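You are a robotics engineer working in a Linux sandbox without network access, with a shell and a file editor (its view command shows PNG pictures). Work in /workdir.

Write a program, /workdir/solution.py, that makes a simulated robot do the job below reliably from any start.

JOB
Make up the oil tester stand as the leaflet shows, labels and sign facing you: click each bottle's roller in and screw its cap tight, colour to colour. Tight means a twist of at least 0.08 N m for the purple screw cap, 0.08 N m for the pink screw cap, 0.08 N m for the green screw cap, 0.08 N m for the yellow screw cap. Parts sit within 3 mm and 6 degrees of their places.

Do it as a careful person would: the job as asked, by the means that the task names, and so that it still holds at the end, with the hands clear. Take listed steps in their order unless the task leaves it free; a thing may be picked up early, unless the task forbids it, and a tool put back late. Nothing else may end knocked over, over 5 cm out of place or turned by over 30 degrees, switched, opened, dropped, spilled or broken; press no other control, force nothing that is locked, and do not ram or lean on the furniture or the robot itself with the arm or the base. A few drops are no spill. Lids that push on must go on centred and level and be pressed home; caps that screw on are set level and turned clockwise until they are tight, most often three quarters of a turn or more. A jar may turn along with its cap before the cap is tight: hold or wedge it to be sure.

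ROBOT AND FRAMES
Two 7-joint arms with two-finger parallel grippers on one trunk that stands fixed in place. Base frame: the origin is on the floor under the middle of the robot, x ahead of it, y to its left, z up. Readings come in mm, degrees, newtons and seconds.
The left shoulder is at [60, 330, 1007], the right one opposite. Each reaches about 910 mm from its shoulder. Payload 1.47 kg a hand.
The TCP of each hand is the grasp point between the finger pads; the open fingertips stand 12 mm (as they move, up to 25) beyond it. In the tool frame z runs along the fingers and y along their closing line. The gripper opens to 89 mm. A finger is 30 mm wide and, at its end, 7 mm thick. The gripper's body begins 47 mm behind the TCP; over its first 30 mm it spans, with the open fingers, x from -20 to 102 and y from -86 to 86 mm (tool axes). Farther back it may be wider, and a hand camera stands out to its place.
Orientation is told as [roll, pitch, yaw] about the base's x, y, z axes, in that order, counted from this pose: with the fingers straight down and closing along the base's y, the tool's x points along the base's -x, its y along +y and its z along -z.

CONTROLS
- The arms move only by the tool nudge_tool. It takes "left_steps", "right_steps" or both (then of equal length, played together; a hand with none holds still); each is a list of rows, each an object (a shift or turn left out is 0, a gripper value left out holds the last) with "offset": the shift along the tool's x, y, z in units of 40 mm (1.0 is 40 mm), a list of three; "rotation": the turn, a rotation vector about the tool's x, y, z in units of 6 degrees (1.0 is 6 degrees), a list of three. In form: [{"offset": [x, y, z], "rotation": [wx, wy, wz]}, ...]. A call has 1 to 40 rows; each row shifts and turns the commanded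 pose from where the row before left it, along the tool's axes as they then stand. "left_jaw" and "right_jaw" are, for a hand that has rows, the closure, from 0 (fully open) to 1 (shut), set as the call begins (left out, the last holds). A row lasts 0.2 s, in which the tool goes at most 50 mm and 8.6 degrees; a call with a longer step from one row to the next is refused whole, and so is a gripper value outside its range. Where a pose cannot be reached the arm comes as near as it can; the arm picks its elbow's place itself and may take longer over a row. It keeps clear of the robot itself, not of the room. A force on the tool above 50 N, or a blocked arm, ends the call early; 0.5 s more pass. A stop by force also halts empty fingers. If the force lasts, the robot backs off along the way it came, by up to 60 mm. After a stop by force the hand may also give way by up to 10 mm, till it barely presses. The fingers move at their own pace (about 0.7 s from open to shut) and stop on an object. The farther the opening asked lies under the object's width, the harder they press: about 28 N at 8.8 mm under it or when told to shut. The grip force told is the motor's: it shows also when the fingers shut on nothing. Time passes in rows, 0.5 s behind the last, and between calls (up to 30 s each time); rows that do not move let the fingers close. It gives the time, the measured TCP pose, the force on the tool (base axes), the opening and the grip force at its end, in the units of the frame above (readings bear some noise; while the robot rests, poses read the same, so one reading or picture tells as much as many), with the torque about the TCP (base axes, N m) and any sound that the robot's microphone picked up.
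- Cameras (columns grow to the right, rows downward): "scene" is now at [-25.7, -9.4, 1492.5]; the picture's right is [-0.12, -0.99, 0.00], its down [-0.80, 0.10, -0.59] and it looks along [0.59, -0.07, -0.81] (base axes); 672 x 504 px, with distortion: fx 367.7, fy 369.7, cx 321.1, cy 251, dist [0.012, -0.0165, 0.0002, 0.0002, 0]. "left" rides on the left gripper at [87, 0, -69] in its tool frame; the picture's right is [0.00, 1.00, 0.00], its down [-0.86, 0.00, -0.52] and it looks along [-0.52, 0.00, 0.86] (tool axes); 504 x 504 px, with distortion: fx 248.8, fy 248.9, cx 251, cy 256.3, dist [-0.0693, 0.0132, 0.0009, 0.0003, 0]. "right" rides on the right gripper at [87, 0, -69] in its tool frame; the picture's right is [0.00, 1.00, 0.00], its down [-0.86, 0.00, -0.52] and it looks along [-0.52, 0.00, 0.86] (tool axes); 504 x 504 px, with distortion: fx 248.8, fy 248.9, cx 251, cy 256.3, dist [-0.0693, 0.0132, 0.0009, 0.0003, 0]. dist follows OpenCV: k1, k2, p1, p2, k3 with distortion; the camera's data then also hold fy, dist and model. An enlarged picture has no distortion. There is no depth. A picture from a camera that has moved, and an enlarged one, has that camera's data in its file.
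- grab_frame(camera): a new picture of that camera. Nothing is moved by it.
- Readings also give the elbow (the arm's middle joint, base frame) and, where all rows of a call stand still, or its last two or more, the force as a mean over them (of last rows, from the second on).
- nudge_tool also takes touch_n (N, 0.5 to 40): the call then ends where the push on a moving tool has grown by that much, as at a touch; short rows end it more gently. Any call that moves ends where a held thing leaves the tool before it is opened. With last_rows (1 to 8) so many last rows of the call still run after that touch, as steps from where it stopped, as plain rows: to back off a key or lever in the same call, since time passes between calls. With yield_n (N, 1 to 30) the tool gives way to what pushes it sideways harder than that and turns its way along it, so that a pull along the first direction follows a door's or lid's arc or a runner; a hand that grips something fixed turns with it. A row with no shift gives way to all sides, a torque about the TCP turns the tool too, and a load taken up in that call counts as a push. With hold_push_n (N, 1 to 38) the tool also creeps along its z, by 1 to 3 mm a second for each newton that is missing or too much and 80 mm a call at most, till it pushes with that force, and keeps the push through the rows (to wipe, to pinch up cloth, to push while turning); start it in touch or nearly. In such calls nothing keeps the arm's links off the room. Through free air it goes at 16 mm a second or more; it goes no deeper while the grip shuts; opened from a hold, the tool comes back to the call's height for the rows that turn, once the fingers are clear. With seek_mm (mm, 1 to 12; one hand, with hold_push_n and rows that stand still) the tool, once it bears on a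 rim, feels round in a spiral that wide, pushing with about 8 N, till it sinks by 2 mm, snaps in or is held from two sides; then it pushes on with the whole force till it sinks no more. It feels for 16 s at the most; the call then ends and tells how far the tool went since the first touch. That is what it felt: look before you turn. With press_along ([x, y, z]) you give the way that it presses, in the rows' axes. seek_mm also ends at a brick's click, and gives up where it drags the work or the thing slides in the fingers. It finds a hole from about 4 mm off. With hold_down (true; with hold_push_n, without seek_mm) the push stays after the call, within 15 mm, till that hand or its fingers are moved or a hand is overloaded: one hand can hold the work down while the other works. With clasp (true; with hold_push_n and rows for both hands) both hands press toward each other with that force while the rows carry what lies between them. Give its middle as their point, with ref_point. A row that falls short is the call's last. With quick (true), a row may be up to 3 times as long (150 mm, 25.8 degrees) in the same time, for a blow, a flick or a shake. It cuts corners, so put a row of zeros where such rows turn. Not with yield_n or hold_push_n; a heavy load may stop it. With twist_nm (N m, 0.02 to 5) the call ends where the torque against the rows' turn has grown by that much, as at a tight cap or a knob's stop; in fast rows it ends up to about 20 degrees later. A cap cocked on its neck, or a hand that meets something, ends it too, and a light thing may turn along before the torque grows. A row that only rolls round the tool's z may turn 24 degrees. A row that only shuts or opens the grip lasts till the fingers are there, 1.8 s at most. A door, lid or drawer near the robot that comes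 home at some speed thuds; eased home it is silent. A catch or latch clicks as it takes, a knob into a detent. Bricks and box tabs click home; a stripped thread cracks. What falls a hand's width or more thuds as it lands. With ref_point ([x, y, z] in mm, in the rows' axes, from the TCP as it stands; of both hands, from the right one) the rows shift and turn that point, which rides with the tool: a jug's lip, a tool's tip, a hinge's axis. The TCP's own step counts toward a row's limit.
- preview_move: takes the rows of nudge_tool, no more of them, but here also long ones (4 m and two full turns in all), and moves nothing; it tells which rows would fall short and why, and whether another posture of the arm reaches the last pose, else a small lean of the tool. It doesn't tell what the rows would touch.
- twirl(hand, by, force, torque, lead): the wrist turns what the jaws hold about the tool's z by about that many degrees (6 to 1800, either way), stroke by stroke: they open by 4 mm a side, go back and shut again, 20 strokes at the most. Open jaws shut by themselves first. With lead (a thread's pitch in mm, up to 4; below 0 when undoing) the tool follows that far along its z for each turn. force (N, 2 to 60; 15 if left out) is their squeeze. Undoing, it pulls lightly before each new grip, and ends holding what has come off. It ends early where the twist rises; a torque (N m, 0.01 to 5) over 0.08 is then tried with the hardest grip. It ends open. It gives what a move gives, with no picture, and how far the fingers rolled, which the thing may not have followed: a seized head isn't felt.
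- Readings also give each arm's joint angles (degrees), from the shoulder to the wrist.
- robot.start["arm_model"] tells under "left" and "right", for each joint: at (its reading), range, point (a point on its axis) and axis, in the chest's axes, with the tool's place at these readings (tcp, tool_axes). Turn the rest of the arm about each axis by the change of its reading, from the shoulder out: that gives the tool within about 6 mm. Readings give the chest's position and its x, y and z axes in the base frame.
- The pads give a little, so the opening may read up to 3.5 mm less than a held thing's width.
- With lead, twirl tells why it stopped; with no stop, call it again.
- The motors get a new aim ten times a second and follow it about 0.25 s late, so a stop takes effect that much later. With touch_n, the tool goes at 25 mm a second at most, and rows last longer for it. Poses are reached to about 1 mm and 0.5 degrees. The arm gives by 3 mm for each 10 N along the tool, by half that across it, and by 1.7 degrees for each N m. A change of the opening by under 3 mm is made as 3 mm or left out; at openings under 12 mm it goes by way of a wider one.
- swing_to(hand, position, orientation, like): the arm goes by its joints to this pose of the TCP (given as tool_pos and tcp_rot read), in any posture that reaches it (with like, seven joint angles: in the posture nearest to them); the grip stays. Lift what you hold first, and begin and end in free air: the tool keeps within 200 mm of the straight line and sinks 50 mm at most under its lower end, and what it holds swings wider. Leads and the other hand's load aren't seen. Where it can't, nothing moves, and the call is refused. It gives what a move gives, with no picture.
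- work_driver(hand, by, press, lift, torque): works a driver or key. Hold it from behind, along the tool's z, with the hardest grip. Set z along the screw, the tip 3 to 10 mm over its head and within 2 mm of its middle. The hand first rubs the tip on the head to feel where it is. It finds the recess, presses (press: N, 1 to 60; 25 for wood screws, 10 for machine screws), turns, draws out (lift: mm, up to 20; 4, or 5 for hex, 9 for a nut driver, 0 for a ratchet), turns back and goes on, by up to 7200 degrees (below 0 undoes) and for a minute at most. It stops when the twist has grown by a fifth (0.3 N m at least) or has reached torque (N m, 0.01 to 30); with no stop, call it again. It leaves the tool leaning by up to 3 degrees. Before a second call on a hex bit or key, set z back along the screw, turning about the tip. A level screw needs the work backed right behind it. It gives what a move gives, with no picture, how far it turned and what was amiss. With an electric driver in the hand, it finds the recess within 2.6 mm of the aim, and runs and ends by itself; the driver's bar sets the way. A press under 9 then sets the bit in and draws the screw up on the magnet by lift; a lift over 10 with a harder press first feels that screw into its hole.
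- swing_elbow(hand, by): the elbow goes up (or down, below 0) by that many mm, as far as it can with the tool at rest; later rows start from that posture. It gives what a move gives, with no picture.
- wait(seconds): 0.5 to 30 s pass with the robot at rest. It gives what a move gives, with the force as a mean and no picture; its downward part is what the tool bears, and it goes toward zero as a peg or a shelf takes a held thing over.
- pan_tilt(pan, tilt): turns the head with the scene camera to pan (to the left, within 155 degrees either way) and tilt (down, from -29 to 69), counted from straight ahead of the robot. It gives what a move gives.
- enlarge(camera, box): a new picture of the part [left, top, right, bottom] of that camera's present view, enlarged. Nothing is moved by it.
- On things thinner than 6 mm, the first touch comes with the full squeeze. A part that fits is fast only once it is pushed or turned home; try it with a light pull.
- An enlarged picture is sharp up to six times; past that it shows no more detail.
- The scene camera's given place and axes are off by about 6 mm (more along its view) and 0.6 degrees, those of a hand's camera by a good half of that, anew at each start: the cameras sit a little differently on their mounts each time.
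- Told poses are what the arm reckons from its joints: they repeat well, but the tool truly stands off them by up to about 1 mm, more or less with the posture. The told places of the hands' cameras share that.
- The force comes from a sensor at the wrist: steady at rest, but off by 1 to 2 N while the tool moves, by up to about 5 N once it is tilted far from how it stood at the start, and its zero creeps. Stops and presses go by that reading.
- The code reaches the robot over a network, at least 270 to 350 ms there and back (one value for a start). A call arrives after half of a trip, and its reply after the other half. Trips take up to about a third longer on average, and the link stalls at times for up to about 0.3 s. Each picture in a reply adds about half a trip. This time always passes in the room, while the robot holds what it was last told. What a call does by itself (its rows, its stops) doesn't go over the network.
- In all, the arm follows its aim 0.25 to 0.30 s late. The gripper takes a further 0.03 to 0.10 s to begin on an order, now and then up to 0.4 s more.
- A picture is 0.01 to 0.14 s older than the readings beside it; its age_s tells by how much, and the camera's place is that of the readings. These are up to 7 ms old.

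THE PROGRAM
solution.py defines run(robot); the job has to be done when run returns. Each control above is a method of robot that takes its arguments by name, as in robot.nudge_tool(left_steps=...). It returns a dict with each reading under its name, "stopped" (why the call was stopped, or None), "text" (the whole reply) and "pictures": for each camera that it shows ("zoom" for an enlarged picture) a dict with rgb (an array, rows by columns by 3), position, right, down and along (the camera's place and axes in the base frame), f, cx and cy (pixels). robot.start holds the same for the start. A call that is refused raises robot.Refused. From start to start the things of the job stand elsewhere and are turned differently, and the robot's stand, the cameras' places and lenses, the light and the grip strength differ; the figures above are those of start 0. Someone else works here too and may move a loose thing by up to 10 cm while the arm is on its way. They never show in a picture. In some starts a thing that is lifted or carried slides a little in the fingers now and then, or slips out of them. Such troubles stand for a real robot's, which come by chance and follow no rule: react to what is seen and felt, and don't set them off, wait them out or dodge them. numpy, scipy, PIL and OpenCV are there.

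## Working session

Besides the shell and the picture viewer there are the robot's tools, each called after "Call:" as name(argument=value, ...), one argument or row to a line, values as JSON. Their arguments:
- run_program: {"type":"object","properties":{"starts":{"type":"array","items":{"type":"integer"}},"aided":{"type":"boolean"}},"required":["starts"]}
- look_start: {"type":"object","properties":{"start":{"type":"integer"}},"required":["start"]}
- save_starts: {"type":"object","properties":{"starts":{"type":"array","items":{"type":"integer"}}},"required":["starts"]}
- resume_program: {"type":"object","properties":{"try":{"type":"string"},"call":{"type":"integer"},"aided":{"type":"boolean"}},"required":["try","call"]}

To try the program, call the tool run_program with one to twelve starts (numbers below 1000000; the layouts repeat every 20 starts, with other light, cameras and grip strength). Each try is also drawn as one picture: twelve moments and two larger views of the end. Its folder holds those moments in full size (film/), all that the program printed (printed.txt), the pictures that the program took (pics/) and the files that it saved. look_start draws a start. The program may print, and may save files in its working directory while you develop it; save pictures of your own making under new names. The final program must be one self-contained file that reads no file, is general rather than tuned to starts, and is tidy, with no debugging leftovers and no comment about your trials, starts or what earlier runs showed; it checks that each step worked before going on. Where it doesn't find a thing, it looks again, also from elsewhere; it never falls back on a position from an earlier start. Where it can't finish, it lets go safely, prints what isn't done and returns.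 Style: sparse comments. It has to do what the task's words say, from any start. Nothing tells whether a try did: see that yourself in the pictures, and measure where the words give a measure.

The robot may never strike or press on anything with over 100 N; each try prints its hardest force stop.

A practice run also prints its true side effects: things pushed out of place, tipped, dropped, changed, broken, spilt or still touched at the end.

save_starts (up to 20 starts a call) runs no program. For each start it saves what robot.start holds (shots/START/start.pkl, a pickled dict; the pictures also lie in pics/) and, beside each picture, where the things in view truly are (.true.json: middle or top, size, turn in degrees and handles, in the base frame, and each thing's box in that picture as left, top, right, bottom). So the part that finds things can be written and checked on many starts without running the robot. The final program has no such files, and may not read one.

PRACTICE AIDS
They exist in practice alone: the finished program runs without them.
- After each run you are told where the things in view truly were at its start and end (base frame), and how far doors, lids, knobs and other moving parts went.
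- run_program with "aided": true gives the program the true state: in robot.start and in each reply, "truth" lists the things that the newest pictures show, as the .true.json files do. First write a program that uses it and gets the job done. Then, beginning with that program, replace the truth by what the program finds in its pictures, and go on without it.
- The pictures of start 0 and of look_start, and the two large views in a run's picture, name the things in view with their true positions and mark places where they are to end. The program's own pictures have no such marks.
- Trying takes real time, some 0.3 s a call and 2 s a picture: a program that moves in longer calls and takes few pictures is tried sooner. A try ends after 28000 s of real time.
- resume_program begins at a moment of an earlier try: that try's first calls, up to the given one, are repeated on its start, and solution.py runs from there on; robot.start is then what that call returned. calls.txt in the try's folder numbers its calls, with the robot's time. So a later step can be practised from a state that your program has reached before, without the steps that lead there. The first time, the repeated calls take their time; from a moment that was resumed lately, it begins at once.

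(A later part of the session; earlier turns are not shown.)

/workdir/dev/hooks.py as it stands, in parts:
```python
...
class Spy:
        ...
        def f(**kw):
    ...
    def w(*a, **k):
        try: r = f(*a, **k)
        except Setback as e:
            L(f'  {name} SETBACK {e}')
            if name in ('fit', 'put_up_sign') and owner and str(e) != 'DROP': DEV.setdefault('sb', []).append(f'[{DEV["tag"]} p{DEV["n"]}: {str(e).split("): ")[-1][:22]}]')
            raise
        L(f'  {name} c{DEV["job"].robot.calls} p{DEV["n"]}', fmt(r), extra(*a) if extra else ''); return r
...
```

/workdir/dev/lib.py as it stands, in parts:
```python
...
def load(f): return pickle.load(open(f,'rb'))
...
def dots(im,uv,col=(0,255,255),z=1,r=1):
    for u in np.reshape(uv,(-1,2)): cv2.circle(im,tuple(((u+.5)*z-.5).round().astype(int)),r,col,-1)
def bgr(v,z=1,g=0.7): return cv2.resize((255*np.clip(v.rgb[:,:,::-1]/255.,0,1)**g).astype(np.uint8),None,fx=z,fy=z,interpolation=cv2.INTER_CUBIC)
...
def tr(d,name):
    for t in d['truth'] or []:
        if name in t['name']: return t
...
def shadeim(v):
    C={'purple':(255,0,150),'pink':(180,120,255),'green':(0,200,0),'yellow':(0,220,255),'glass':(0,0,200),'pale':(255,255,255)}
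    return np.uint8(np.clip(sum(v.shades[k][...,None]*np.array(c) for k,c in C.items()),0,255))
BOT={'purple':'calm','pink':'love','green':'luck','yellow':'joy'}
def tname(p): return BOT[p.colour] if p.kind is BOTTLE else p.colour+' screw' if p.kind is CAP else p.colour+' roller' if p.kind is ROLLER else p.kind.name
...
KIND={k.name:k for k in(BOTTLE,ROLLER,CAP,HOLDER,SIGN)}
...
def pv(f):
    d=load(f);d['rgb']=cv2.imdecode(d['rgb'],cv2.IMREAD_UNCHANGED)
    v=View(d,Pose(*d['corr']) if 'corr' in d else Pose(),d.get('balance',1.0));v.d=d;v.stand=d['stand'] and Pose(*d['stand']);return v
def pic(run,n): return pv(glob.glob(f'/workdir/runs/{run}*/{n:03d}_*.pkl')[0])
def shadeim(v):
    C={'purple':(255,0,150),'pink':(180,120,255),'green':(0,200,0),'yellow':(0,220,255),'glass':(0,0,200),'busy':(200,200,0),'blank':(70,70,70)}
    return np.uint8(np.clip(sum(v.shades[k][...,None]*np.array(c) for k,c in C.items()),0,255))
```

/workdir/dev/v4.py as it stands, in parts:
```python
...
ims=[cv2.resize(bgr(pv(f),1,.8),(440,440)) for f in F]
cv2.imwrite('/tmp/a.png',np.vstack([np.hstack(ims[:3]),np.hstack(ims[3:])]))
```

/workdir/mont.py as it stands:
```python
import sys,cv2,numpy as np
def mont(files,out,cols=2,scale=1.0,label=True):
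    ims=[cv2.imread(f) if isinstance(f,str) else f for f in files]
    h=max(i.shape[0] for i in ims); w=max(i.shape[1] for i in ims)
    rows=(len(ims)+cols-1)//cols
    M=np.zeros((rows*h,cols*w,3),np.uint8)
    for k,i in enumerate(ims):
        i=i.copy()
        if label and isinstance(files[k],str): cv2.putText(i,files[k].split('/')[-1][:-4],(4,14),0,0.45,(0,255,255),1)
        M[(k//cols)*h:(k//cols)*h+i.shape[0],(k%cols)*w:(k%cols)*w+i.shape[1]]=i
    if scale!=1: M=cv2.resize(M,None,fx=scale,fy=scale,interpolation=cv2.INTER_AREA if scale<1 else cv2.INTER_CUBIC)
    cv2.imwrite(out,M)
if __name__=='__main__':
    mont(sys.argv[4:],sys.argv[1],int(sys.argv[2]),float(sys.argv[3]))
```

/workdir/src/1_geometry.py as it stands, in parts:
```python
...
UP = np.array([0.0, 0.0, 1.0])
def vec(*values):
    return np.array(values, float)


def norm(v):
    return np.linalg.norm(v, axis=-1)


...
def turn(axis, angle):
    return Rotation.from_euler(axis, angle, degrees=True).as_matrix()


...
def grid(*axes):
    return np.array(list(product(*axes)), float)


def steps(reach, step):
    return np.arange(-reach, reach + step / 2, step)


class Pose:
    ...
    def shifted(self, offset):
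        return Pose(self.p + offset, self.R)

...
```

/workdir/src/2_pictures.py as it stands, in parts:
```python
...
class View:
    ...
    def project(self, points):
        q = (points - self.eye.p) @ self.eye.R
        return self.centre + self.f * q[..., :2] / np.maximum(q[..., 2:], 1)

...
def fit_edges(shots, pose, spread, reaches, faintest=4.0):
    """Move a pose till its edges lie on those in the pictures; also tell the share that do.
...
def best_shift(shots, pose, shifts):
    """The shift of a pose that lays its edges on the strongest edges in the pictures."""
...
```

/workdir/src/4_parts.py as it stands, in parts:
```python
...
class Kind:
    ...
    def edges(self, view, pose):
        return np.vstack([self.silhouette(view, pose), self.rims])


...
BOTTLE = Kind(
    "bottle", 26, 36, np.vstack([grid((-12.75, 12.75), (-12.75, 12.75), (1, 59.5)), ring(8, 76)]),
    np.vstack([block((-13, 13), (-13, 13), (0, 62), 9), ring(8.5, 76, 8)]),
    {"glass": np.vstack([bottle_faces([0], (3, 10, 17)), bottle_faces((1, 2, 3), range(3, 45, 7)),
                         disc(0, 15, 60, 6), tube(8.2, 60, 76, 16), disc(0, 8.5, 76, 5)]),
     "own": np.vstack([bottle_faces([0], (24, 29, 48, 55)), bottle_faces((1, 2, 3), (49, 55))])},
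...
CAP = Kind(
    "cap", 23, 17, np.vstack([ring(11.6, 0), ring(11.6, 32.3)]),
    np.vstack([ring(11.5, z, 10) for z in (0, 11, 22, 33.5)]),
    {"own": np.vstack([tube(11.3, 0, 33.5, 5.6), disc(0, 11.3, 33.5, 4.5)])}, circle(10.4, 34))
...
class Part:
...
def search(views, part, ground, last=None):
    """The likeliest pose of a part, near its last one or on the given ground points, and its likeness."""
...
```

```bash
cd /workdir && sed -n 381,700p src/6_job.py; cat dev/hooks.py dev/sab.py dev/lib.py
```

```text
    def rearrange(self, part):
        """Bring a part, or else a neighbour that is in its way, to where it is easier to grip."""
        middles = {other: pose(other.kind.middle * UP) for other, pose in self.loose.items()}
        for other in sorted(middles, key=lambda p: norm(middles[p] - middles[part])):
            if other.kind in LYING_GRIPS and norm(middles[other] - middles[part]) < 130:
                pose = self.loose[part] if other == part else self.locate(other)
                plan = self.choose(other, (self.plans_aside if is_upright(pose) else self.plans_for_lying)(other, pose))
                if plan:
                    plan = self.take(other, plan)
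                    self.set_down(plan.arm, other, plan.tools(self.origin)[1] @ self.held, plan.opening)
                    return
        raise Setback("it lies where it can't be gripped")

    def seat(self, arm, part, goal, lead_in, touch, step):
        """Lower the carried part along its axis till it rests at the goal, trying beside it if it stops high."""
        axis, height = goal.R[:, 2], lead_in + 6
        self.delivered.add(part)
        self.loose.pop(part, None)
        for dx, dy in ((0, 0), (0, 0), *ring(1.3, 0, 6)[:, :2], *ring(2.8, 0, 8)[:, :2]):
            point, angles = self.aim(arm, goal.shifted((dx, dy, 0)))
            start = point + height * axis
            arm.move((np.r_[start[:2], max(start[2], arm.point[2])], angles), (start, None), step=10)
            arm.settle(start)
            if not arm.lower(height + touch + 14, step, touch, axis):
                raise Setback("it found no seat")
            height = (arm.reached - point) @ axis + 1.5
            if height < 4.5:
                return
            arm.push((arm.point + 1.5 * axis, None))
            # A cap may have caught the thread, and then would lift its bottle.
            if part.kind is CAP and height < 12:
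                continue
            if part.kind is not SIGN and self.check_hold(arm, part):
                arm.rise(lead_in, step=5)
                height = lead_in + 6
        if part.kind is CAP:
            self.held = None
        else:
            arm.rise(lead_in, step=5)
        raise Setback("it won't go in")

    # ------------------------------------------------------------ the steps

    def fit(self, part):
        """Take a bottle, roller, cap or the holder to its place; false if it only could be rearranged."""
        if part in self.delivered and self.resume(part):
            return True
        pose = self.locate(part)
        plan = self.choose(part, self.plans_to_stand(part, pose)) if is_upright(pose) else None
        if not plan:
            self.rearrange(part)
            return False
        plan = self.take(part, plan)
        arm, grip = plan.arm, GRIPS[part.kind]
        goal = plan.tools(self.origin)[1] @ self.held
        proud = {ROLLER: 1.2, CAP: 6}.get(part.kind, 0) * UP
        arm.rise(16, step=6)

        hover = goal.p + proud + (grip.lead_in + grip.height + 28) * UP
        back = max(32, norm(arm.under_camera(hover, plan.place) - hover))
        self.travel(arm, hover - back * heading(plan.place[0]), plan.place, part, step=25)
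        self.check_hold(arm, part)
        foot = self.sight_place(arm, part)
        self.seat(arm, part, Pose(foot + proud, goal.R), grip.lead_in, grip.touch, 1.5 if part.kind is ROLLER else 2.5)
        self.secure(arm, part)
        if not self.inspect(arm, part, Pose(foot, goal.R), plan.place):
            raise Setback("it isn't in its place")
        return True

    def resume(self, part):
        """Finish a part that an earlier attempt left or lost at its place; false if it isn't there."""
        self.loose[part] = pose = self.stand @ Pose(place_on_stand(part))
        plan = self.choose(part, [replace(plan, pick=plan.place) for plan in self.plans_to_stand(part, pose)])
        there = plan and self.inspect(plan.arm, part, pose, plan.place)
        if there and part.kind in (ROLLER, CAP) and part not in self.secured:
            self.take(part, plan)
            self.held = None
            self.secure(plan.arm, part)
        del self.loose[part]
        if not there:
            self.forget(part)
        return there

    def forget(self, part):
        for record in (self.delivered, self.secured, self.placed):
            record.discard(part)
        self.turned[part] = 0

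    def sight_place(self, arm, part):
        """Where the part's foot is to end, measured from the hand's present pose."""
        foot = self.stand(place_on_stand(part))
        if part.kind in (BOTTLE, HOLDER):
            stand, share = fit_stand(arm.look(np.r_[foot[:2], self.stand.p[2]], 110), self.stand, 1, self.filled)
            if share < 0.35:
                raise Setback("the stand has moved")
            return np.r_[stand(place_on_stand(part))[:2], foot[2]]
        bottle, pose = BOTTLES[part.colour], self.stand @ Pose(SOCKET[part.colour])
        view = arm.look(pose(60 * UP), 35)
        pose = pinpoint(view, bottle, pose, 4)
        if not pose:
            self.placed.discard(bottle)
            raise Setback("its bottle has moved")
        return np.r_[pose.p[:2], foot[2]]

    def secure(self, arm, part):
        if part.kind is ROLLER:
            self.click(arm)
        if part.kind is CAP:
            self.screw(arm, part)
        self.secured.add(part)
        self.let_go(arm, 28 if part.kind is ROLLER else GRIPS[part.kind].opening - 2)

    def click(self, arm):
        """Press a roller home; the arm gives, so the aim goes well past it and comes back."""
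        contact = arm.point
        for force in (18, 22, 26):
            if "snap" not in arm.heard:
                arm.push((contact - (force + 7) * UP - 3 * heading(arm.angles[0]), None), step=1.5, touch_n=force)
                arm.push((contact - UP, None), step=5, rest=1)
        if "snap" not in arm.heard:
            raise Setback("it didn't click")

    def screw(self, arm, part):
        """Turn a cap in strokes till it stands a firm twist twice running."""
        point, (yaw, tilt, _) = arm.point, arm.angles
        sweep, held_firm = 2 * stroke(tilt), False
        self.held = None
        while self.turned[part] < 1300:
            arm.push((point - 2.5 * UP, None), step=1)
            end = point - (2.5 + sweep / 120) * UP, (yaw - sweep, tilt)
            stopped = self.turned[part] > 600 or held_firm or arm.push(end, swing=6, twist_nm=0.08)
            stopped = stopped and arm.push(end, swing=1.5, twist_nm=0.18)
            gained = yaw - arm.angles[0]
            self.turned[part] += gained
            if stopped and held_firm and gained < 20:
                if self.turned[part] < 500:
                    break
                return
            held_firm = stopped
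            point = point - gained / 120 * UP * (self.turned[part] < 760)
            arm.push((point, None))
            arm.set_width(32)
            arm.push((None, (yaw, tilt)), swing=8)
            arm.set_width(0)
        raise Setback("it doesn't screw down")

    def inspect(self, arm, part, pose, angles):
        """See from above whether the part sits in its place."""
        self.use(arm, GRIPS[part.kind].ref)
        over = np.r_[pose.p[:2], self.stand.p[2] + 126]
        if arm.point[2] < over[2] - 5:
            arm.rise(over[2] - arm.point[2])
        self.travel(arm, arm.under_camera(over, angles), angles, width=70)
        view = arm.look(pose(part.kind.middle * UP), 50)
        seen = pinpoint(view, part, pose)
        return bool(seen) and is_there(view, part, seen) and norm(seen.p - pose.p) < 3.5

    def face_sign(self, arm, guesses):
        """The sign's pose from a picture taken in front of it."""
        self.use(arm, arm.mount.p)
        self.travel(arm, guesses[0]((-170, 0, 270)), (guesses[0].yaw, 60), width=FULL_WIDTH)
        view = arm.look(guesses[0](75 * UP), 85)
        return fit_sign(view, guesses, vec(2, 2, 1, 1, 3, 2))

    def put_up_sign(self, part):
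        if part in self.delivered:
            self.straighten_sign(part, self.arms[0])
            return True
        pose = self.locate(part)
        arm, helper = self.arms if pose.p[1] > self.stand.p[1] else self.arms[::-1]
        pose = self.face_sign(arm, [pose @ Pose(R=turn("y", tip)) for tip in (0, -2, 2, -4, 4)])
        if not pose:
            raise Setback("it has moved")

        # It stands too far off to be gripped upright, so the hand banks toward the robot.
        grip = vec(0, -35 * arm.side, 121)
        self.use(arm, (0, 0, 25))
        point = pose(grip - (3, 0, 0))
        for bank in range(5, 13):
            angles = pose.yaw - 90 * arm.side, 45, bank * arm.side
            tool = Pose(point - lean(*angles) @ arm.ref, lean(*angles))
            if arm.stretch(tool) < MAX_STRETCH:
                break
        self.travel(arm, point + 35 * UP, angles, part, width=20)
        arm.settle(point + 35 * UP)
        if arm.lower(35, 5, 6):
            raise Setback("the fingers met something")
        R = turn("z", pose.yaw) @ turn("y", -bank)
        self.close_on(arm, part, Pose(point - R @ grip, R), tool.inverse() @ Pose(point - R @ grip, R))
        arm.push((arm.point + (-3, 0, 25), None), step=3)
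        arm.move((arm.point + (-20, 0, 35), (angles[0], 45, 5 * arm.side)))

        goal = self.stand @ Pose(SLOT + (0.7, 0, 0), turn("y", -5))
        for distance in (140, 170, 110, 200):
            try:
                arm.ref = vec(0, 0, 25)
                self.travel(arm, *self.aim(arm, goal.shifted(48 * UP)), part, step=25)
                self.check_sign_hold(arm, helper, distance)
                arm.ref = self.held.p
                self.seat(arm, part, goal, 16, 3, 2)
                break
            except Setback:
                if distance == 200 or arm.width < 1:
                    raise
        self.let_go(arm, 20)
        arm.rise(50)
        self.straighten_sign(part, arm)
        return True

    def check_sign_hold(self, arm, helper, distance):
        """Measure the carried sign against the stand with the other hand's camera."""
        helper.ref = np.zeros(3)
        helper.move((self.stand((-177, -distance * arm.side, 131)), (self.stand.yaw + 35 * arm.side, 55)), width=FULL_WIDTH)
        view = helper.look(self.stand(SLOT + 85 * UP), 120)
        helper.park()
        stand, share = fit_stand(view, self.stand, 1, self.filled)
        stand = stand if share > 0.3 else self.stand
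        expected = stand @ self.stand.inverse() @ arm.tool @ self.held
        pivot = Pose(expected.inverse()(arm.reached))
        guesses = [expected.shifted(-drop * UP) @ pivot @ Pose(R=turn("x", roll)) @ pivot.inverse()
                   for drop, roll in product(range(0, 19, 3), steps(20, 2))]
        seen = fit_sign(view, guesses, vec(1.5, 3, 3, 2, 1, 0.5))
        if not seen:
            raise Setback("it doesn't sit right in the fingers")
        self.held = arm.tool.inverse() @ self.stand @ stand.inverse() @ seen

    def straighten_sign(self, part, arm):
        """The slot has play: grip the sign by its near end and set it upright till it stays so."""
        upright, bank = self.stand @ Pose(SLOT), 1.1
        for allowed in (1.7, 1.7, 1.9, 2.1, 2.2, 2.3):
            pose = self.face_sign(arm, [upright @ Pose(R=turn("y", tip)) for tip in (0, -2, 2, -4, 4, -5.5, 5.5)])
            if not pose:
                self.forget(part)
                raise Setback("it isn't in its slot")
            tip = np.degrees(pose.R[:, 2] @ upright.R[:, 0])
            if abs(tip) < allowed:
                return
            bank += 0.4 if tip > 0 else -0.2
            self.use(arm, (0, 0, 25))
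            point = upright((-120 * np.radians(bank), 47 * arm.side, 120))
            self.travel(arm, point + 35 * UP, (self.stand.yaw - 90 * arm.side, 55, bank * arm.side), part, width=34)
            arm.settle(point + 35 * UP)
            if arm.lower(35, 5, 6):
                raise Setback("the fingers met something")
            arm.set_width(0)
            arm.push((arm.point + 4 * UP, None), (arm.point + (-2.5, 0, 4), None), step=1)
            arm.lower(12, 1, 3)
            arm.set_width(24)
            arm.rise(50)
        raise Setback("it leans in its slot")

    # ------------------------------------------------------------ the whole

    def back_out(self):
        """Put back what is still held, open the hand and draw it clear."""
        for arm in self.arms:
            if norm(arm.tcp - arm.home) > 5:
                with suppress(Setback):
                    if self.held and arm.width > 1.0:
                        self.set_down(arm, self.carried, self.origin, arm.width + 14)
                with suppress(Setback):
                    self.let_go(arm, arm.width + 12 if arm.width < 40 else arm.width)
                    arm.park()

    def is_due(self, part):
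        before = {ROLLER: BOTTLES, CAP: ROLLERS}.get(part.kind)
        return part not in self.placed and (not before or {before[part.colour], BOTTLES[part.colour]} <= self.delivered)

    def attempt(self, part):
        for arm in self.arms:
            arm.heard = ""
        if (self.put_up_sign if part.kind is SIGN else self.fit)(part):
            self.placed.add(part)

    def run(self):
        try:
            self.prepare()
        except Setback as setback:
            print(f"Nothing is done: {setback}.")
            return
        attempts, setbacks = Counter(), {}
        while part := next((p for p in LEAFLET_ORDER if self.is_due(p) and attempts[p] < ATTEMPTS), None):
            attempts[part] += 1
            try:
                self.attempt(part)
            except Setback as setback:
                setbacks[part] = setback
                self.back_out()
        self.back_out()
        for part in LEAFLET_ORDER:
            if part not in self.placed:
                print(f"Not done: the {part}; {setbacks.get(part, 'it could not be begun')}.")


def run(robot):
    Job(robot).run()


# ======== dev hooks
import pickle, time, traceback
np.set_printoptions(precision=1, suppress=True, linewidth=200)
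DEV = dict(n=0, tag='', job=None, truth=None, log=open('log.txt', 'w'), moves=open('moves.txt', 'w'))
def L(*a): print(*a, file=DEV['log'], flush=True)
class Spy:
    def __init__(s, r): s._r = r; s.start = r.start; s.Refused = r.Refused; s.calls = 0; s.t = 0
    def __getattr__(s, name):
        def f(**kw):
            s.calls += 1; r = getattr(s._r, name)(**kw); s.t = r.get('t', s.t)
            if name == 'enlarge':
                import sys
                fr = sys._getframe(1); names = []
                while fr and len(names) < 5: names.append(fr.f_code.co_name); fr = fr.f_back
                tag = next(n for n in names if n not in ('picture', 'look', 'look_down', '<listcomp>'))
                d = dict(r['pictures']['zoom']); d['cam'] = kw['camera']; d['truth'] = r.get('truth'); DEV['truth'] = r.get('truth'); DEV['n'] += 1
                for a in DEV['job'].arms:
                    if a.hand == kw['camera']: d.update(corr=(a.correction.p, a.correction.R), mount=(a.mount.p, a.mount.R), balance=a.balance, state={k: v for k, v in a.readings.items() if k.startswith(a.hand)})
                j = DEV['job']; d['stand'] = j.stand and (j.stand.p, j.stand.R); d['held'] = j.held and (j.held.p, j.held.R)
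                d['rgb'] = cv2.imencode('.png', d['rgb'])[1]
                pickle.dump(d, open('%03d_%s_%s.pkl' % (DEV['n'], DEV['tag'], tag), 'wb'))
            if name in ('nudge_tool', 'swing_to', 'swing_elbow'):
                import sys
                fr = sys._getframe(1); names = []
                while fr and len(names) < 7: names.append(fr.f_code.co_name); fr = fr.f_back
                for a in DEV['job'].arms:
                    h = a.hand
                    if h + '_steps' in kw or kw.get('hand') == h:
                        T = Pose(r[h + '_tool_pos'], turn('xyz', r[h + '_tcp_rot']) @ FINGERS_DOWN); I = lambda x: vec(*x).round().astype(int)
                        print('c%d' % s.calls, h[0], DEV['tag'], '<'.join(n for n in names if n not in ('w', 'push', 'attempt', 'run')), T.p, I(angles_of(T.R)), 'S%.0f' % a.stretch(T), 'J', I(r[h + '_joint angles']), 'E', I(r[h + '_elbow']), 'w', r[h + '_gripper_width'], file=DEV['moves'], flush=True)
            if name == 'nudge_tool' and (r['stopped'] or r.get('heard')):
                h = 'left' if 'left_steps' in kw else 'right'
                L('   c%d t%.0f' % (s.calls, s.t), h[0], r[h + '_tool_pos'], r[h + '_tcp_rot'], 'F', r[h + '_force'], 'w', r[h + '_gripper_width'], (r['stopped'] or '')[:70], r.get('heard') or '')
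            return r
        return f
def fmt(x):
    if isinstance(x, Pose): return f'P{x.p} yaw{x.yaw:.1f} axis{x.R[:, 2] * 57.3}'
    if isinstance(x, Plan): return f'plan {x.arm.hand} h{x.height} pick{vec(*x.pick)} place{vec(*x.place)} spot{x.spot} open{x.opening}'
    if isinstance(x, tuple): return ' '.join(fmt(y) for y in x)
    if isinstance(x, float): return f'{x:.2f}'
    return '' if isinstance(x, (View, list)) else str(x)
def spy(owner, name, extra=None):
    g = globals(); f = g[name] if owner is None else getattr(owner, name)
    def w(*a, **k):
        try: r = f(*a, **k)
        except Setback as e:
            L(f'  {name} SETBACK {e}')
            if name in ('fit', 'put_up_sign') and owner and str(e) != 'DROP': DEV.setdefault('sb', []).append(f'[{DEV["tag"]} p{DEV["n"]}: {str(e).split("): ")[-1][:22]}]')
            raise
        L(f'  {name} c{DEV["job"].robot.calls} p{DEV["n"]}', fmt(r), extra(*a) if extra else ''); return r
    if owner is None: g[name] = w
    else: setattr(owner, name, w)
for n in ('pinpoint', 'is_there', 'fit_sign'): spy(None, n)
spy(None, 'follow_slide', lambda v, p, e, *r: 'exp ' + fmt(e))
spy(Job, 'resume'); spy(Job, 'inspect')
for n in ('locate', 'choose', 'fit', 'put_up_sign', 'sight_place', 'screw', 'click', 'rearrange', 'find_label', 'find_opening'): spy(Job, n)
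spy(Job, 'seat', lambda j, a, p, g, *r: f'rest {(a.tool @ j.held).p - g.p}')
spy(Job, 'survey', lambda j, *a: {str(p)[:2] + p.kind.name[0].upper(): q.p.round().astype(int).tolist() + ([] if is_upright(q) else ['L']) for p, q in j.loose.items()})
spy(Arm, 'calibrate', lambda a: fmt(a.correction))
_attempt = Job.attempt
def attempt(self, part):
    DEV['tag'] = str(part).replace(' ', '-'); L('==', part, 't', self.robot.t, 'stand', fmt(self.stand)); return _attempt(self, part)
Job.attempt = attempt
def run(robot):
    t = time.time(); robot = Spy(robot); job = DEV['job'] = Job(robot)
    try: (globals().get('dev_main') or Job.run)(job)
    except Exception: print(traceback.format_exc()[-700:])
    print(*DEV.get('sb', [])[:7], '...%d' % len(DEV['sb']) if len(DEV.get('sb', [])) > 7 else '', f'end t{robot.t:.0f} calls {robot.calls} pics {DEV["n"]} real {time.time() - t:.0f}')

# ======== dev: drop parts on purpose to exercise the recovery
SAB = dict(bottle=0.65, holder=0.8, cap=0.2, roller=0, sign=0)
_travel = Job.travel
def travel(self, arm, point, angles, part=None, **options):
    import sys
    rng = DEV.setdefault('rng', np.random.default_rng(int(abs(self.robot.start['pictures']['scene']['position'][0]) * 1000)))
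    if self.held and sys._getframe(1).f_code.co_name in ('fit', 'put_up_sign') and part not in DEV.setdefault('dropped', set()):
        DEV['dropped'].add(part)
        if rng.random() < SAB[part.kind.name]:
            up = rng.uniform(25, 95) if part.kind is not CAP else rng.uniform(15, 50)
            share = rng.uniform(0, 0.2) * (up > 70)
            a = arm.angles + (0, rng.uniform(-12, 12), rng.uniform(-12, 12))
            arm.move((arm.point + up * UP, None), (arm.point + up * UP + share * (point - arm.point) * (1, 1, 0), a))
            arm.set_width(arm.width + 14); arm.set_width(0)
            L('  SABOTAGE', part, 'up %.0f' % up)
            raise Setback('DROP')
    return _travel(self, arm, point, angles, part, **options)
Job.travel = travel
import glob,pickle,sys,time,os
import numpy as np
np.set_printoptions(precision=2,suppress=True,linewidth=200)
for _f in sorted(glob.glob('/workdir/src/*.py')): exec(compile(open(_f).read(),_f,'exec'),globals())
def load(f): return pickle.load(open(f,'rb'))
def files(run,pat,h=None): return [f for f in sorted(glob.glob(f'{run}/*_{pat}.pkl')) if h is None or load(f)['cam']==h]
def tool_of(d):
    h=d['cam'];s=d['state'];return Pose(s[h+'_tool_pos'],Rotation.from_euler('xyz',s[h+'_tcp_rot'],degrees=True).as_matrix()@np.diag([-1.,1,-1]))
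RUNS=sorted(glob.glob('/workdir/runs/028_*'))
def dots(im,uv,col=(0,255,255),z=1,r=1):
    for u in np.reshape(uv,(-1,2)): cv2.circle(im,tuple(((u+.5)*z-.5).round().astype(int)),r,col,-1)
def bgr(v,z=1,g=0.7): return cv2.resize((255*np.clip(v.rgb[:,:,::-1]/255.,0,1)**g).astype(np.uint8),None,fx=z,fy=z,interpolation=cv2.INTER_CUBIC)
sys.path.insert(0,'/workdir')
from mont import mont
def tr(d,name):
    for t in d['truth'] or []:
        if name in t['name']: return t
def cal(run,h):
    c=load('/workdir/dev/cal2.pkl')[run,h];return Pose(c[0],c[1]),Pose(c[2],c[3])
def view(f,**k):
    d=load(f);v=View(d,cal(os.path.dirname(f),d['cam'])[0],**k);v.d=d;return v
_B={}
def bview(f):
    d=load(f);k=(os.path.dirname(f),d['cam'])
    if k not in _B: _B[k]=white_balance(view(files(k[0],'stand',k[1])[0]),Pose((737,10,779)))
    return view(f,balance=_B[k])
def shadeim(v):
    C={'purple':(255,0,150),'pink':(180,120,255),'green':(0,200,0),'yellow':(0,220,255),'glass':(0,0,200),'pale':(255,255,255)}
    return np.uint8(np.clip(sum(v.shades[k][...,None]*np.array(c) for k,c in C.items()),0,255))
BOT={'purple':'calm','pink':'love','green':'luck','yellow':'joy'}
def tname(p): return BOT[p.colour] if p.kind is BOTTLE else p.colour+' screw' if p.kind is CAP else p.colour+' roller' if p.kind is ROLLER else p.kind.name
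HC={'bottle':38,'cap':16.7,'roller':11.4,'holder':39.4,'sign':62.5}
KIND={k.name:k for k in(BOTTLE,ROLLER,CAP,HOLDER,SIGN)}
def centred(v,kind):
    T=[t for t in v.d['truth'] if kind in t['name']]
    return min(T,key=lambda t:norm(v.project(vec(*t['centre']))-252)) if T else None
def tpose(t,kind):
    z=t['foot_top_z'][0];return Pose((t['centre'][0],t['centre'][1],z),turn('z',t['yaw']+90 if kind in('bottle','sign') else 0))
def pv(f):
    d=load(f);d['rgb']=cv2.imdecode(d['rgb'],cv2.IMREAD_UNCHANGED)
    v=View(d,Pose(*d['corr']) if 'corr' in d else Pose(),d.get('balance',1.0));v.d=d;v.stand=d['stand'] and Pose(*d['stand']);return v
def pic(run,n): return pv(glob.glob(f'/workdir/runs/{run}*/{n:03d}_*.pkl')[0])
def shadeim(v):
    C={'purple':(255,0,150),'pink':(180,120,255),'green':(0,200,0),'yellow':(0,220,255),'glass':(0,0,200),'busy':(200,200,0),'blank':(70,70,70)}
    return np.uint8(np.clip(sum(v.shades[k][...,None]*np.array(c) for k,c in C.items()),0,255))
```

```bash
cd /workdir/dev && cat v5.py; cat u2.py; cat ev.py; cat hist.py; ls ../runs | awk -F_ '{print $1}' | uniq -c | tail -12; python3 -c "
from lib import *
d=load(sorted(glob.glob('/workdir/runs/034_start20/*purple-cap_take.pkl'))[0])
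for t in d['truth']: print(t)
"
```

```text
from lib import *
from multiprocessing import Pool
def one(f):
    name=f.split('/')[-1].split('_')[1];kind=KIND[name.split('-')[-1]];part=Part(kind,name.split('-')[0] if '-' in name else 'yellow')
    v=pv(f);t=tr(v.d,tname(part))
    if not t or t['tilt']>2: return
    z=v.stand.p[2]+t['foot_top_z'][0]-779
    g=Pose((*t['centre'][:2],z),turn('z',t['yaw']+90 if kind is BOTTLE else 0))
    if norm(v.project(g(kind.middle*UP))-252)>60: return
    out=[]
    for dz in (0,-9):
        p=g.shifted((1.5,-1.5,dz));edges=SHOULDER_EDGES if kind is BOTTLE else kind.edges;shots=[(v,v.tone,edges)]
        p=best_shift(shots,p,grid(steps(6,.5),steps(6,.5),[0]));p,share=fit_edges(shots,p,vec(2,2,1,0,0,6*(kind is BOTTLE)),(2,1.2,.7,.5));out.append(share)
        if not dz: l=likeness([v],part,p.p[None],p.R[None])[0];e=norm((p.p-g.p)[:2])
    return kind.name,f[14:],*out,l,e
if __name__=='__main__':
    F=sorted(glob.glob('/workdir/runs/034_*/*take.pkl'))
    with Pool(2) as P: R=[r for r in P.map(one,F) if r]
    for k in KIND:
        A=np.array([r[2:] for r in R if r[0]==k])
        if len(A): print(k,len(A),'share',np.percentile(A[:,0],[0,10,50]),'low',np.percentile(A[:,1],[50,100]),'like',np.percentile(A[:,2],[0,10,50]),'err',A[:,3].max())
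from lib import *
def survey(vs,side,placed=()):
    stand=vs[0].stand
    for v in vs:
        v.explain(stand(STAND_BODY))
        for p in placed: v.explain(stand(place_on_stand(p)+p.kind.body))
    ground=stand.p+grid(np.arange(-220,170,5),np.arange(-30,450,5)*side,[-30]);o=[]
    for part in SEARCH_ORDER:
        if part in placed: continue
        p,s=search(vs,part,ground)
        if s>0.45: o.append(f'{str(part)[:2]}{part.kind.name[0].upper()}{p.p.round().astype(int)[:2]}{"" if is_upright(p) else "L"}{s:.2f}')
        if s>0.62:
            for v in vs: v.explain(p(part.kind.body))
    print(' '.join(o))
if __name__=='__main__':
  for run in ('029','030'):
    survey([pic(run,7),pic(run,8)],1);survey([pic(run,14),pic(run,15)],-1)
  survey([pic('030',41),pic('030',42)],1,list(BOTTLES.values()))
  survey([pic('030',n) for n in (45,46,47)],1,list(BOTTLES.values()))
  survey([pic('030',n) for n in (48,49,50)],-1,list(BOTTLES.values()))
  for n in (133,134,135,136,137,138,139):
    v=pic('030',n);t=tr(v.d,'sign');print(n,t and {k:t[k] for k in t if k not in('name','box')}, tr(v.d,'stand') and tr(v.d,'stand')['centre'],v.stand.p,v.stand.yaw)
from lib import *
import re
# ev.py run part : compact event list with truth
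run=glob.glob(f'/workdir/runs/{sys.argv[1]}')[0];want=sys.argv[2];lim=int(sys.argv[3]) if len(sys.argv)>3 else 14
name={'bottle':lambda c:BOT[c],'cap':lambda c:c+' screw','roller':lambda c:c+' roller'}
tn=name[want.split()[1]](want.split()[0]) if ' ' in want else want
on=False;out=[];last=None
def truth(n):
    for k in range(n,max(n-3,0),-1):
        t=tr(load(glob.glob(f'{run}/{k:03d}_*.pkl')[0]),tn)
        if t: return f"T{[int(x) for x in t['centre']]} y{t['yaw']:.0f} t{t['tilt']}"
    return 'T?'
for l in open(run+'/log.txt'):
    l=re.sub(r'\s+',' ',l).strip()
    if l.startswith('=='): on=l.startswith('== '+want); 
    if not on: continue
    m=re.match(r'(\w+) c(\d+) p(\d+) (.*)',l)
    if m and m[1]=='locate': out.append(f'loc c{m[2]} p{m[3]} {m[4]} {truth(int(m[3]))}')
    elif m and m[1] in('choose',) and m[4]!='None': out.append('  '+m[4][5:])
    elif m and m[1]=='pinpoint' and 'plan' in prev: out.append(f'  pin p{m[3]} {m[4]}')
    elif 'SABOT' in l or re.match('(fit|put_up_sign) (SETBACK|.*True)',l): out.append('  '+l[:100])
    prev=l
print(run[-11:],want);print('\n'.join(out[:lim]))
from lib import *
# hist.py run name... : truth history of things
run=sys.argv[1];last={}
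for f in sorted(glob.glob(f'/workdir/runs/{run}*/*.pkl')):
    d=load(f)
    for name in sys.argv[2:]:
        t=tr(d,name)
        if t:
            s=([int(x) for x in t['centre']],int(t['yaw']),t['tilt'])
            if name not in last or norm(vec(*s[0])-last[name][0])>1.5 or abs(s[2]-last[name][2])>1: print(f.split('/')[-1][:-4],name,*s, ('est %s'%d['stand'][0]) if name=='stand' else '');last[name]=s
      1 024
      1 025
      1 026
      8 027
      6 028
      1 029
      1 030
      6 031
      2 032
      4 033
     12 034
      8 035
{'name': 'calm blend bottle', 'centre': [719.0, 125.0, 797.0], 'size': [26.0, 26.0, 76.0], 'yaw': -90.0, 'tilt': 0, 'foot_top_z': [759.0, 835.0]}
{'name': 'love blend bottle', 'centre': [719.0, 67.0, 797.0], 'size': [26.0, 26.0, 76.0], 'yaw': -90.0, 'tilt': 0, 'foot_top_z': [759.0, 835.0]}
{'name': 'luck blend bottle', 'centre': [719.0, 9.0, 797.0], 'size': [26.0, 26.0, 76.0], 'yaw': -90.0, 'tilt': 0, 'foot_top_z': [759.0, 835.0]}
{'name': 'joy blend bottle', 'centre': [719.0, -49.0, 797.0], 'size': [26.0, 26.0, 76.0], 'yaw': -90.0, 'tilt': 0, 'foot_top_z': [759.0, 835.0]}
{'name': 'oil sign', 'centre': [810.0, 255.0, 813.0], 'size': [120.0, 2.0, 125.0], 'yaw': -90.0, 'tilt': 0, 'foot_top_z': [751.0, 876.0]}
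{'name': 'scent strip holder', 'centre': [802.0, -235.0, 788.0], 'size': [30.0, 30.0, 79.0], 'yaw': 0.0, 'tilt': 0, 'foot_top_z': [749.0, 828.0]}
{'name': 'purple roller', 'centre': [719.0, 125.0, 839.0], 'size': [15.0, 15.0, 23.0], 'yaw': -18.0, 'tilt': 0, 'foot_top_z': [827.0, 850.0]}
{'name': 'purple screw cap', 'centre': [665.0, -270.0, 766.0], 'size': [23.0, 23.0, 34.0], 'yaw': 0.0, 'tilt': 0, 'foot_top_z': [749.0, 782.0]}
{'name': 'pink roller', 'centre': [719.0, 67.0, 839.0], 'size': [15.0, 15.0, 23.0], 'yaw': 31.0, 'tilt': 0, 'foot_top_z': [827.0, 850.0]}
{'name': 'pink screw cap', 'centre': [665.0, 220.0, 766.0], 'size': [23.0, 23.0, 34.0], 'yaw': 0.0, 'tilt': 0, 'foot_top_z': [749.0, 782.0]}
{'name': 'green roller', 'centre': [719.0, 9.0, 839.0], 'size': [15.0, 15.0, 23.0], 'yaw': 27.0, 'tilt': 0, 'foot_top_z': [827.0, 850.0]}
{'name': 'green screw cap', 'centre': [665.0, 290.0, 766.0], 'size': [23.0, 23.0, 34.0], 'yaw': 0.0, 'tilt': 0, 'foot_top_z': [749.0, 782.0]}
{'name': 'yellow roller', 'centre': [719.0, -49.0, 839.0], 'size': [15.0, 15.0, 23.0], 'yaw': -75.0, 'tilt': 0, 'foot_top_z': [827.0, 850.0]}
{'name': 'yellow screw cap', 'centre': [665.0, -200.0, 766.0], 'size': [23.0, 23.0, 34.0], 'yaw': 0.0, 'tilt': 0, 'foot_top_z': [749.0, 782.0]}
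{'name': 'tester stand', 'centre': [737.0, 10.0, 764.0], 'size': [300.0, 110.0, 30.0], 'yaw': -90.0, 'tilt': 0, 'foot_top_z': [749.0, 779.0]}
{'name': 'oil work board', 'centre': [702.0, 10.0, 753.0], 'size': [660.0, 270.0, 27.0], 'yaw': -90.0, 'tilt': 0, 'foot_top_z': [740.0, 767.0]}
```

```bash
cd /workdir/dev && cat > w1.py <<'EOF'
from lib import *
from multiprocessing import Pool
def one(f):
    name=f.split('/')[-1].split('_')[1];kind=KIND[name.split('-')[-1]];part=Part(kind,name.split('-')[0] if '-' in name else 'yellow')
    v=pv(f);t=tr(v.d,tname(part))
    if not t or t['tilt']>2: return
    z=v.stand.p[2]+t['foot_top_z'][0]-779
    g=Pose((*t['centre'][:2],z),turn('z',t['yaw']+90 if kind is BOTTLE else 0))
    if norm(v.project(g(kind.middle*UP))-252)>60: return
    p=g.shifted((1.5,-1.5,0));edges=kind.edges;shots=[(v,v.tone,edges)]
    p=best_shift(shots,p,grid(steps(6,.5),steps(6,.5),[0]));p,share=fit_edges(shots,p,vec(2,2,1,0,0,0),(2,1.2,.7,.5))
    return share,f,p.p,p.p-g.p
if __name__=='__main__':
    F=sorted(glob.glob('/workdir/runs/034_*/*cap_take.pkl'))
    with Pool(2) as P: R=sorted([r for r in P.map(one,F) if r],key=lambda r:r[0])
    ims=[]
    for r in R[:5]+R[-1:]:
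        v=pv(r[1]);p=Pose(r[2]);im=bgr(v);dots(im,v.project(p(CAP.edges(v,p)[:,0])));print(round(r[0],2),r[1][14:],r[3]);ims.append(im[120:384,120:384])
    cv2.imwrite('/tmp/a.png',cv2.resize(np.vstack([np.hstack(ims[:3]),np.hstack(ims[3:])]),None,fx=1.6,fy=1.6))
EOF
python3 w1.py
```

```text
0.42 034_start37/072_pink-cap_take.pkl [-0.24 -0.08 -0.62]
0.45 034_start33/078_pink-cap_take.pkl [-0.7  -0.26 -0.26]
0.46 034_start34/077_pink-cap_take.pkl [-1.41 -0.04 -0.5 ]
0.46 034_start27/098_pink-cap_take.pkl [-0.97 -0.25  0.12]
0.47 034_start21/072_pink-cap_take.pkl [-1.3  -0.51 -0.28]
0.97 034_start35/084_yellow-cap_take.pkl [-0.21  0.04  0.2 ]
```

View /tmp/a.png

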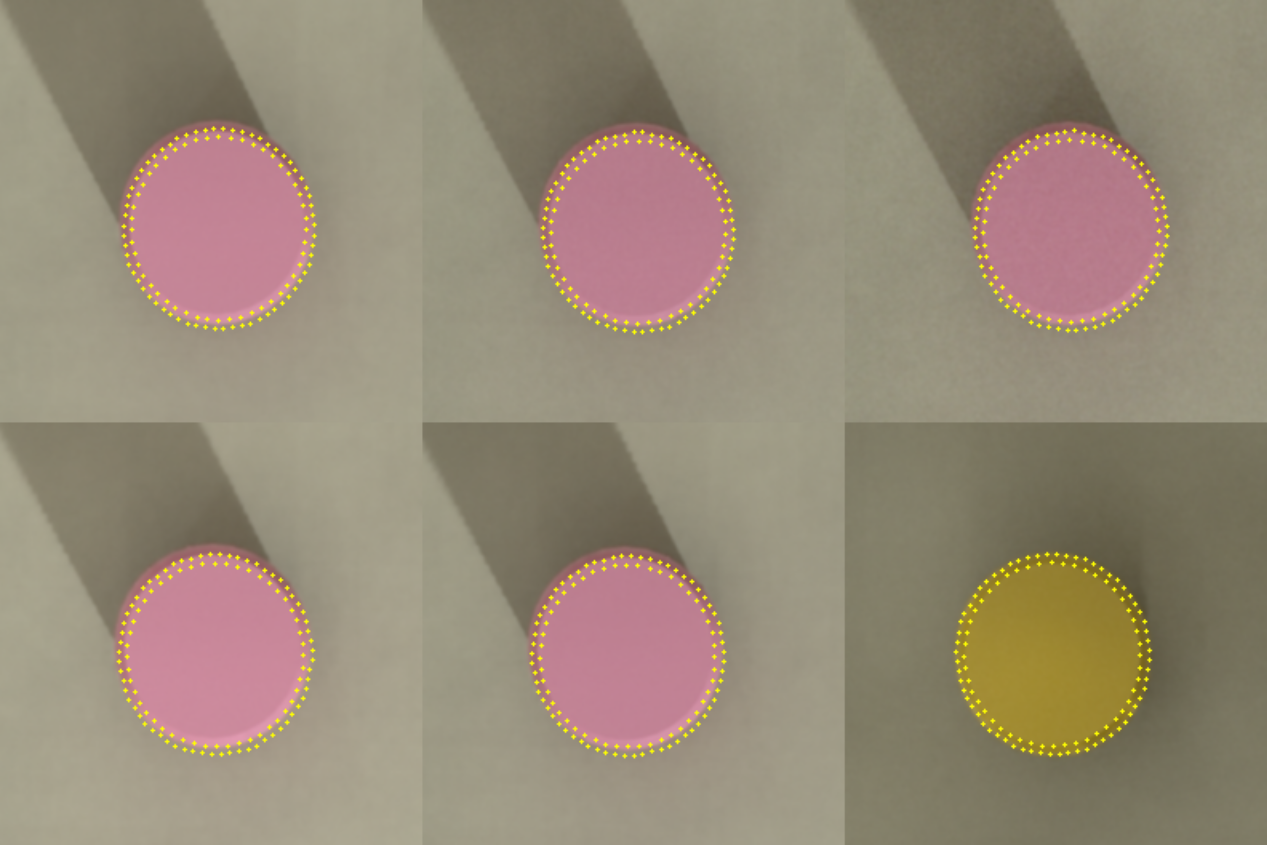

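```bash
cd /workdir/dev && cat > w2.py <<'EOF'
from lib import *
from multiprocessing import Pool
def one(f):
    name=f.split('/')[-1].split('_')[1];kind=KIND[name.split('-')[-1]];part=Part(kind,name.split('-')[0] if '-' in name else 'yellow')
    v=pv(f);t=tr(v.d,tname(part))
    if not t or t['tilt']>2: return
    z=v.stand.p[2]+t['foot_top_z'][0]-779
    g=Pose((*t['centre'][:2],z),turn('z',t['yaw']+90 if kind is BOTTLE else 0))
    if norm(v.project(g(kind.middle*UP))-252)>60: return
    hue=v.rgb/(v.rgb.mean(2,keepdims=True)+12)*128
    out=[]
    for shots in ([(v,v.tone,kind.edges)],[(v,v.tone,kind.silhouette)],[(v,hue,kind.silhouette)],[(v,hue,kind.silhouette),(v,v.tone,kind.edges)]):
        p=g.shifted((1.5,-1.5,0))
        p=best_shift(shots,p,grid(steps(6,.5),steps(6,.5),[0]));p,share=fit_edges(shots,p,vec(2,2,1,0,0,0),(2,1.2,.7,.5))
        out.append([share,*(p.p-g.p)])
    return name,f.split('_')[-1][:-4],np.array(out)
if __name__=='__main__':
    F=[f for k in ('cap','holder','roller') for w in('take','inspect') for f in sorted(glob.glob(f'/workdir/runs/034_*/*{k}_{w}.pkl'))]
    with Pool(2) as P: R=[r for r in P.map(one,F) if r]
    for key in sorted({(r[0].split('-')[-1],r[1]) for r in R}):
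        A=np.array([r[2] for r in R if (r[0].split('-')[-1],r[1])==key]);print(key,len(A))
        for k in range(A.shape[1]): print('   share',np.percentile(A[:,k,0],[0,10,50]),'mean',A[:,k,1:].mean(0),'sd',A[:,k,1:].std(0),'max',norm(A[:,k,1:3]).max().round(2))
EOF
python3 w2.py
```

```text
('cap', 'inspect') 48
   share [0.89 0.91 0.93] mean [-0.12 -0.17  1.1 ] sd [0.86 0.96 0.31] max 2.7
   share [0.94 0.98 1.  ] mean [-0.1  -0.18  1.85] sd [0.86 0.96 0.33] max 2.73
   share [0.89 0.97 1.  ] mean [-0.13 -0.18  2.38] sd [0.88 0.97 0.47] max 2.71
   share [0.9  0.91 0.95] mean [-0.12 -0.18  2.08] sd [0.87 0.97 0.42] max 2.73
('cap', 'take') 52
   share [0.42 0.48 0.91] mean [-0.28 -0.11  0.42] sd [0.66 0.49 0.38] max 2.37
   share [0.48 0.55 0.88] mean [-0.38 -0.12  0.09] sd [0.65 0.5  0.73] max 2.12
   share [0.98 1.   1.  ] mean [-0.16 -0.06  1.05] sd [0.56 0.48 0.52] max 1.75
   share [0.89 0.9  0.95] mean [-0.16 -0.07  1.06] sd [0.56 0.48 0.55] max 1.75
('holder', 'inspect') 12
   share [0.94 0.97 0.98] mean [-0.08  0.03  2.03] sd [0.95 1.27 0.39] max 2.54
   share [0.94 0.95 0.97] mean [-0.08  0.02  2.24] sd [0.95 1.28 0.3 ] max 2.54
   share [0.9  0.93 0.95] mean [-0.1   0.03  2.72] sd [0.94 1.29 0.31] max 2.59
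   share [0.93 0.95 0.97] mean [-0.08  0.03  2.62] sd [0.95 1.28 0.4 ] max 2.55
('holder', 'take') 14
   share [0.9  0.92 0.97] mean [-0.14  0.14  1.52] sd [0.46 0.51 0.17] max 1.17
   share [0.88 0.92 0.96] mean [-0.14  0.14  1.72] sd [0.46 0.51 0.15] max 1.17
   share [0.93 0.95 0.96] mean [-0.1   0.15  2.23] sd [0.47 0.52 0.14] max 1.21
   share [0.92 0.93 0.96] mean [-0.13  0.14  2.01] sd [0.46 0.52 0.17] max 1.18
('roller', 'inspect') 48
   share [0.6  0.89 0.98] mean [-0.49 -0.11  1.81] sd [0.58 0.71 0.11] max 2.27
   share [0.79 0.94 1.  ] mean [-0.5  -0.1   1.33] sd [0.58 0.7  0.09] max 2.27
   share [0.4  0.44 0.53] mean [-0.37 -0.12  0.95] sd [0.6  0.71 0.18] max 2.15
   share [0.73 0.83 0.97] mean [-0.53 -0.11  3.28] sd [0.58 0.71 0.19] max 2.3
('roller', 'take') 48
   share [0.74 0.95 0.99] mean [-0.24 -0.07  1.23] sd [0.49 0.41 0.08] max 1.55
   share [1. 1. 1.] mean [-0.26 -0.05  0.98] sd [0.49 0.42 0.05] max 1.55
   share [0.77 0.9  1.  ] mean [-0.26 -0.05  0.79] sd [0.49 0.42 0.17] max 1.54
   share [0.87 0.96 0.99] mean [-0.26 -0.06  1.94] sd [0.49 0.42 0.38] max 1.55
```

```bash
cd /workdir/dev && cat > w3.py <<'EOF'
from lib import *
import re
for run in sorted(glob.glob('/workdir/runs/03[1-5]_*')):
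    if not os.path.exists(run+'/log.txt'): continue
    lines=open(run+'/log.txt').read().split('\n');part=None
    for i,l in enumerate(lines):
        if l.startswith('=='): part=l[3:].split(' t ')[0]
        real='held thing' in l and not any('SABOT' in x for x in lines[i:i+3])
        if 'SABOT' in l or real:
            m=next((re.search(r' p(\d+)',x) for x in lines[i+1:] if re.search(r'survey c\d+ p(\d+)',x)),None)
            if not m: continue
            n=int(m[1]);w=part.split()
            tn={'bottle':lambda c:BOT[c],'cap':lambda c:c+' screw','roller':lambda c:c+' roller'}[w[1]](w[0]) if len(w)>1 else part
            t=None
            for k in (n,n-1):
                t=t or tr(load(glob.glob(f'{run}/{k:03d}_*.pkl')[0]),tn)
            print(run[14:],'REAL' if real else 'sab '+l.split()[-1],part,'p',n,t and ([int(x) for x in t['centre']],t['yaw'],t['tilt']))
EOF
python3 w3.py
```

```text
031_start9 REAL yellow bottle p 42 ([684, 278, 762], -68.0, 90)
031_start9 REAL yellow bottle p 42 ([684, 278, 762], -68.0, 90)
031_start9 REAL sign p 157 ([815, 256, 813], -90.0, 5)
031_start9 REAL sign p 157 ([815, 256, 813], -90.0, 5)
032_start2 REAL yellow bottle p 84 ([767, 303, 768], -71.0, 79)
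032_start2 REAL yellow bottle p 84 ([767, 303, 768], -71.0, 79)
035_start40 sab 57 purple bottle p 20 ([785, -224, 762], -127.0, 90)
035_start40 sab 54 pink bottle p 35 ([692, -363, 753], -139.0, 90)
035_start41 sab 44 purple bottle p 20 ([769, -252, 762], 145.0, 90)
035_start41 sab 86 pink bottle p 47 ([764, -175, 762], 34.0, 90)
035_start41 sab 48 green bottle p 75 ([750, 266, 762], 47.0, 90)
035_start41 sab 78 yellow bottle p 176 ([3713, 8607, -59965], 38.0, 23)
035_start41 sab 49 purple cap p 247 ([655, -294, 760], -4.0, 89)
035_start41 sab 31 holder p 338 ([552, -140, 15], 78.0, 90)
035_start42 sab 29 purple bottle p 20 ([725, -198, 787], -68.0, 0)
035_start42 sab 93 pink bottle p 29 ([778, -236, 762], -114.0, 90)
035_start42 sab 23 green cap p 100 ([648, 265, 760], -35.0, 89)
035_start42 sab 57 holder p 150 ([596, -132, 764], -20.0, 90)
035_start43 sab 42 green bottle p 32 ([711, 277, 762], 79.0, 90)
035_start43 sab 42 yellow bottle p 72 ([610, 45, 762], 118.0, 90)
035_start43 sab 53 holder p 135 ([754, -198, 764], 52.0, 90)
035_start44 REAL purple bottle p 22 ([713, -49, 786], -94.0, 45)
035_start44 REAL purple bottle p 22 ([713, -49, 786], -94.0, 45)
035_start44 sab 52 pink bottle p 139 ([1724, 8575, -59984], 9.0, 65)
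035_start44 sab 52 holder p 398 ([794, -246, 788], 0.0, 0)
035_start45 sab 76 pink bottle p 26 ([685, -297, 762], 71.0, 90)
035_start45 sab 42 green bottle p 62 ([733, 218, 787], -99.0, 0)
035_start45 sab 71 yellow bottle p 71 ([765, 238, 762], 48.0, 90)
035_start45 sab 40 green cap p 140 ([664, 289, 766], 0.0, 0)
035_start45 sab 46 yellow cap p 149 ([686, -221, 760], 39.0, 90)
035_start45 sab 80 holder p 179 ([760, -187, 764], 42.0, 90)
035_start46 sab 76 purple bottle p 20 ([753, -217, 762], 141.0, 90)
035_start46 sab 36 pink bottle p 61 ([710, -333, 759], -56.0, 98)
035_start46 sab 39 green bottle p 97 ([737, 190, 775], -83.0, 67)
035_start46 sab 55 holder p 228 ([872, -244, 757], 118.0, 101)
035_start47 REAL purple bottle p 20 ([739, -195, 787], -26.0, 0)
035_start47 REAL purple bottle p 20 ([739, -195, 787], -26.0, 0)
035_start47 sab 64 pink bottle p 29 ([724, -280, 787], -130.0, 0)
035_start47 sab 62 green bottle p 38 ([762, 262, 762], 27.0, 90)
035_start47 sab 94 yellow bottle p 73 ([3710, 8602, -59963], -154.0, 15)
035_start47 sab 65 holder p 214 ([809, -233, 788], 8.0, 0)
```

```bash
cd /workdir/dev && cat > w4.py <<'EOF'
from lib import *
S=[('035_start44',21),('035_start46',96),('035_start46',60),('035_start46',228),('032_start2',84),('035_start47',38)]
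a=[];b=[]
for r,n in S:
    v=pic(r,n);a.append(bgr(v));b.append(shadeim(v))
im=np.vstack([np.hstack(a[:3]),np.hstack(b[:3]),np.hstack(a[3:]),np.hstack(b[3:])])
cv2.imwrite('/tmp/a.png',cv2.resize(im,None,fx=.8,fy=.8,interpolation=cv2.INTER_AREA))
EOF
python3 w4.py
```

```text
(no output)
```

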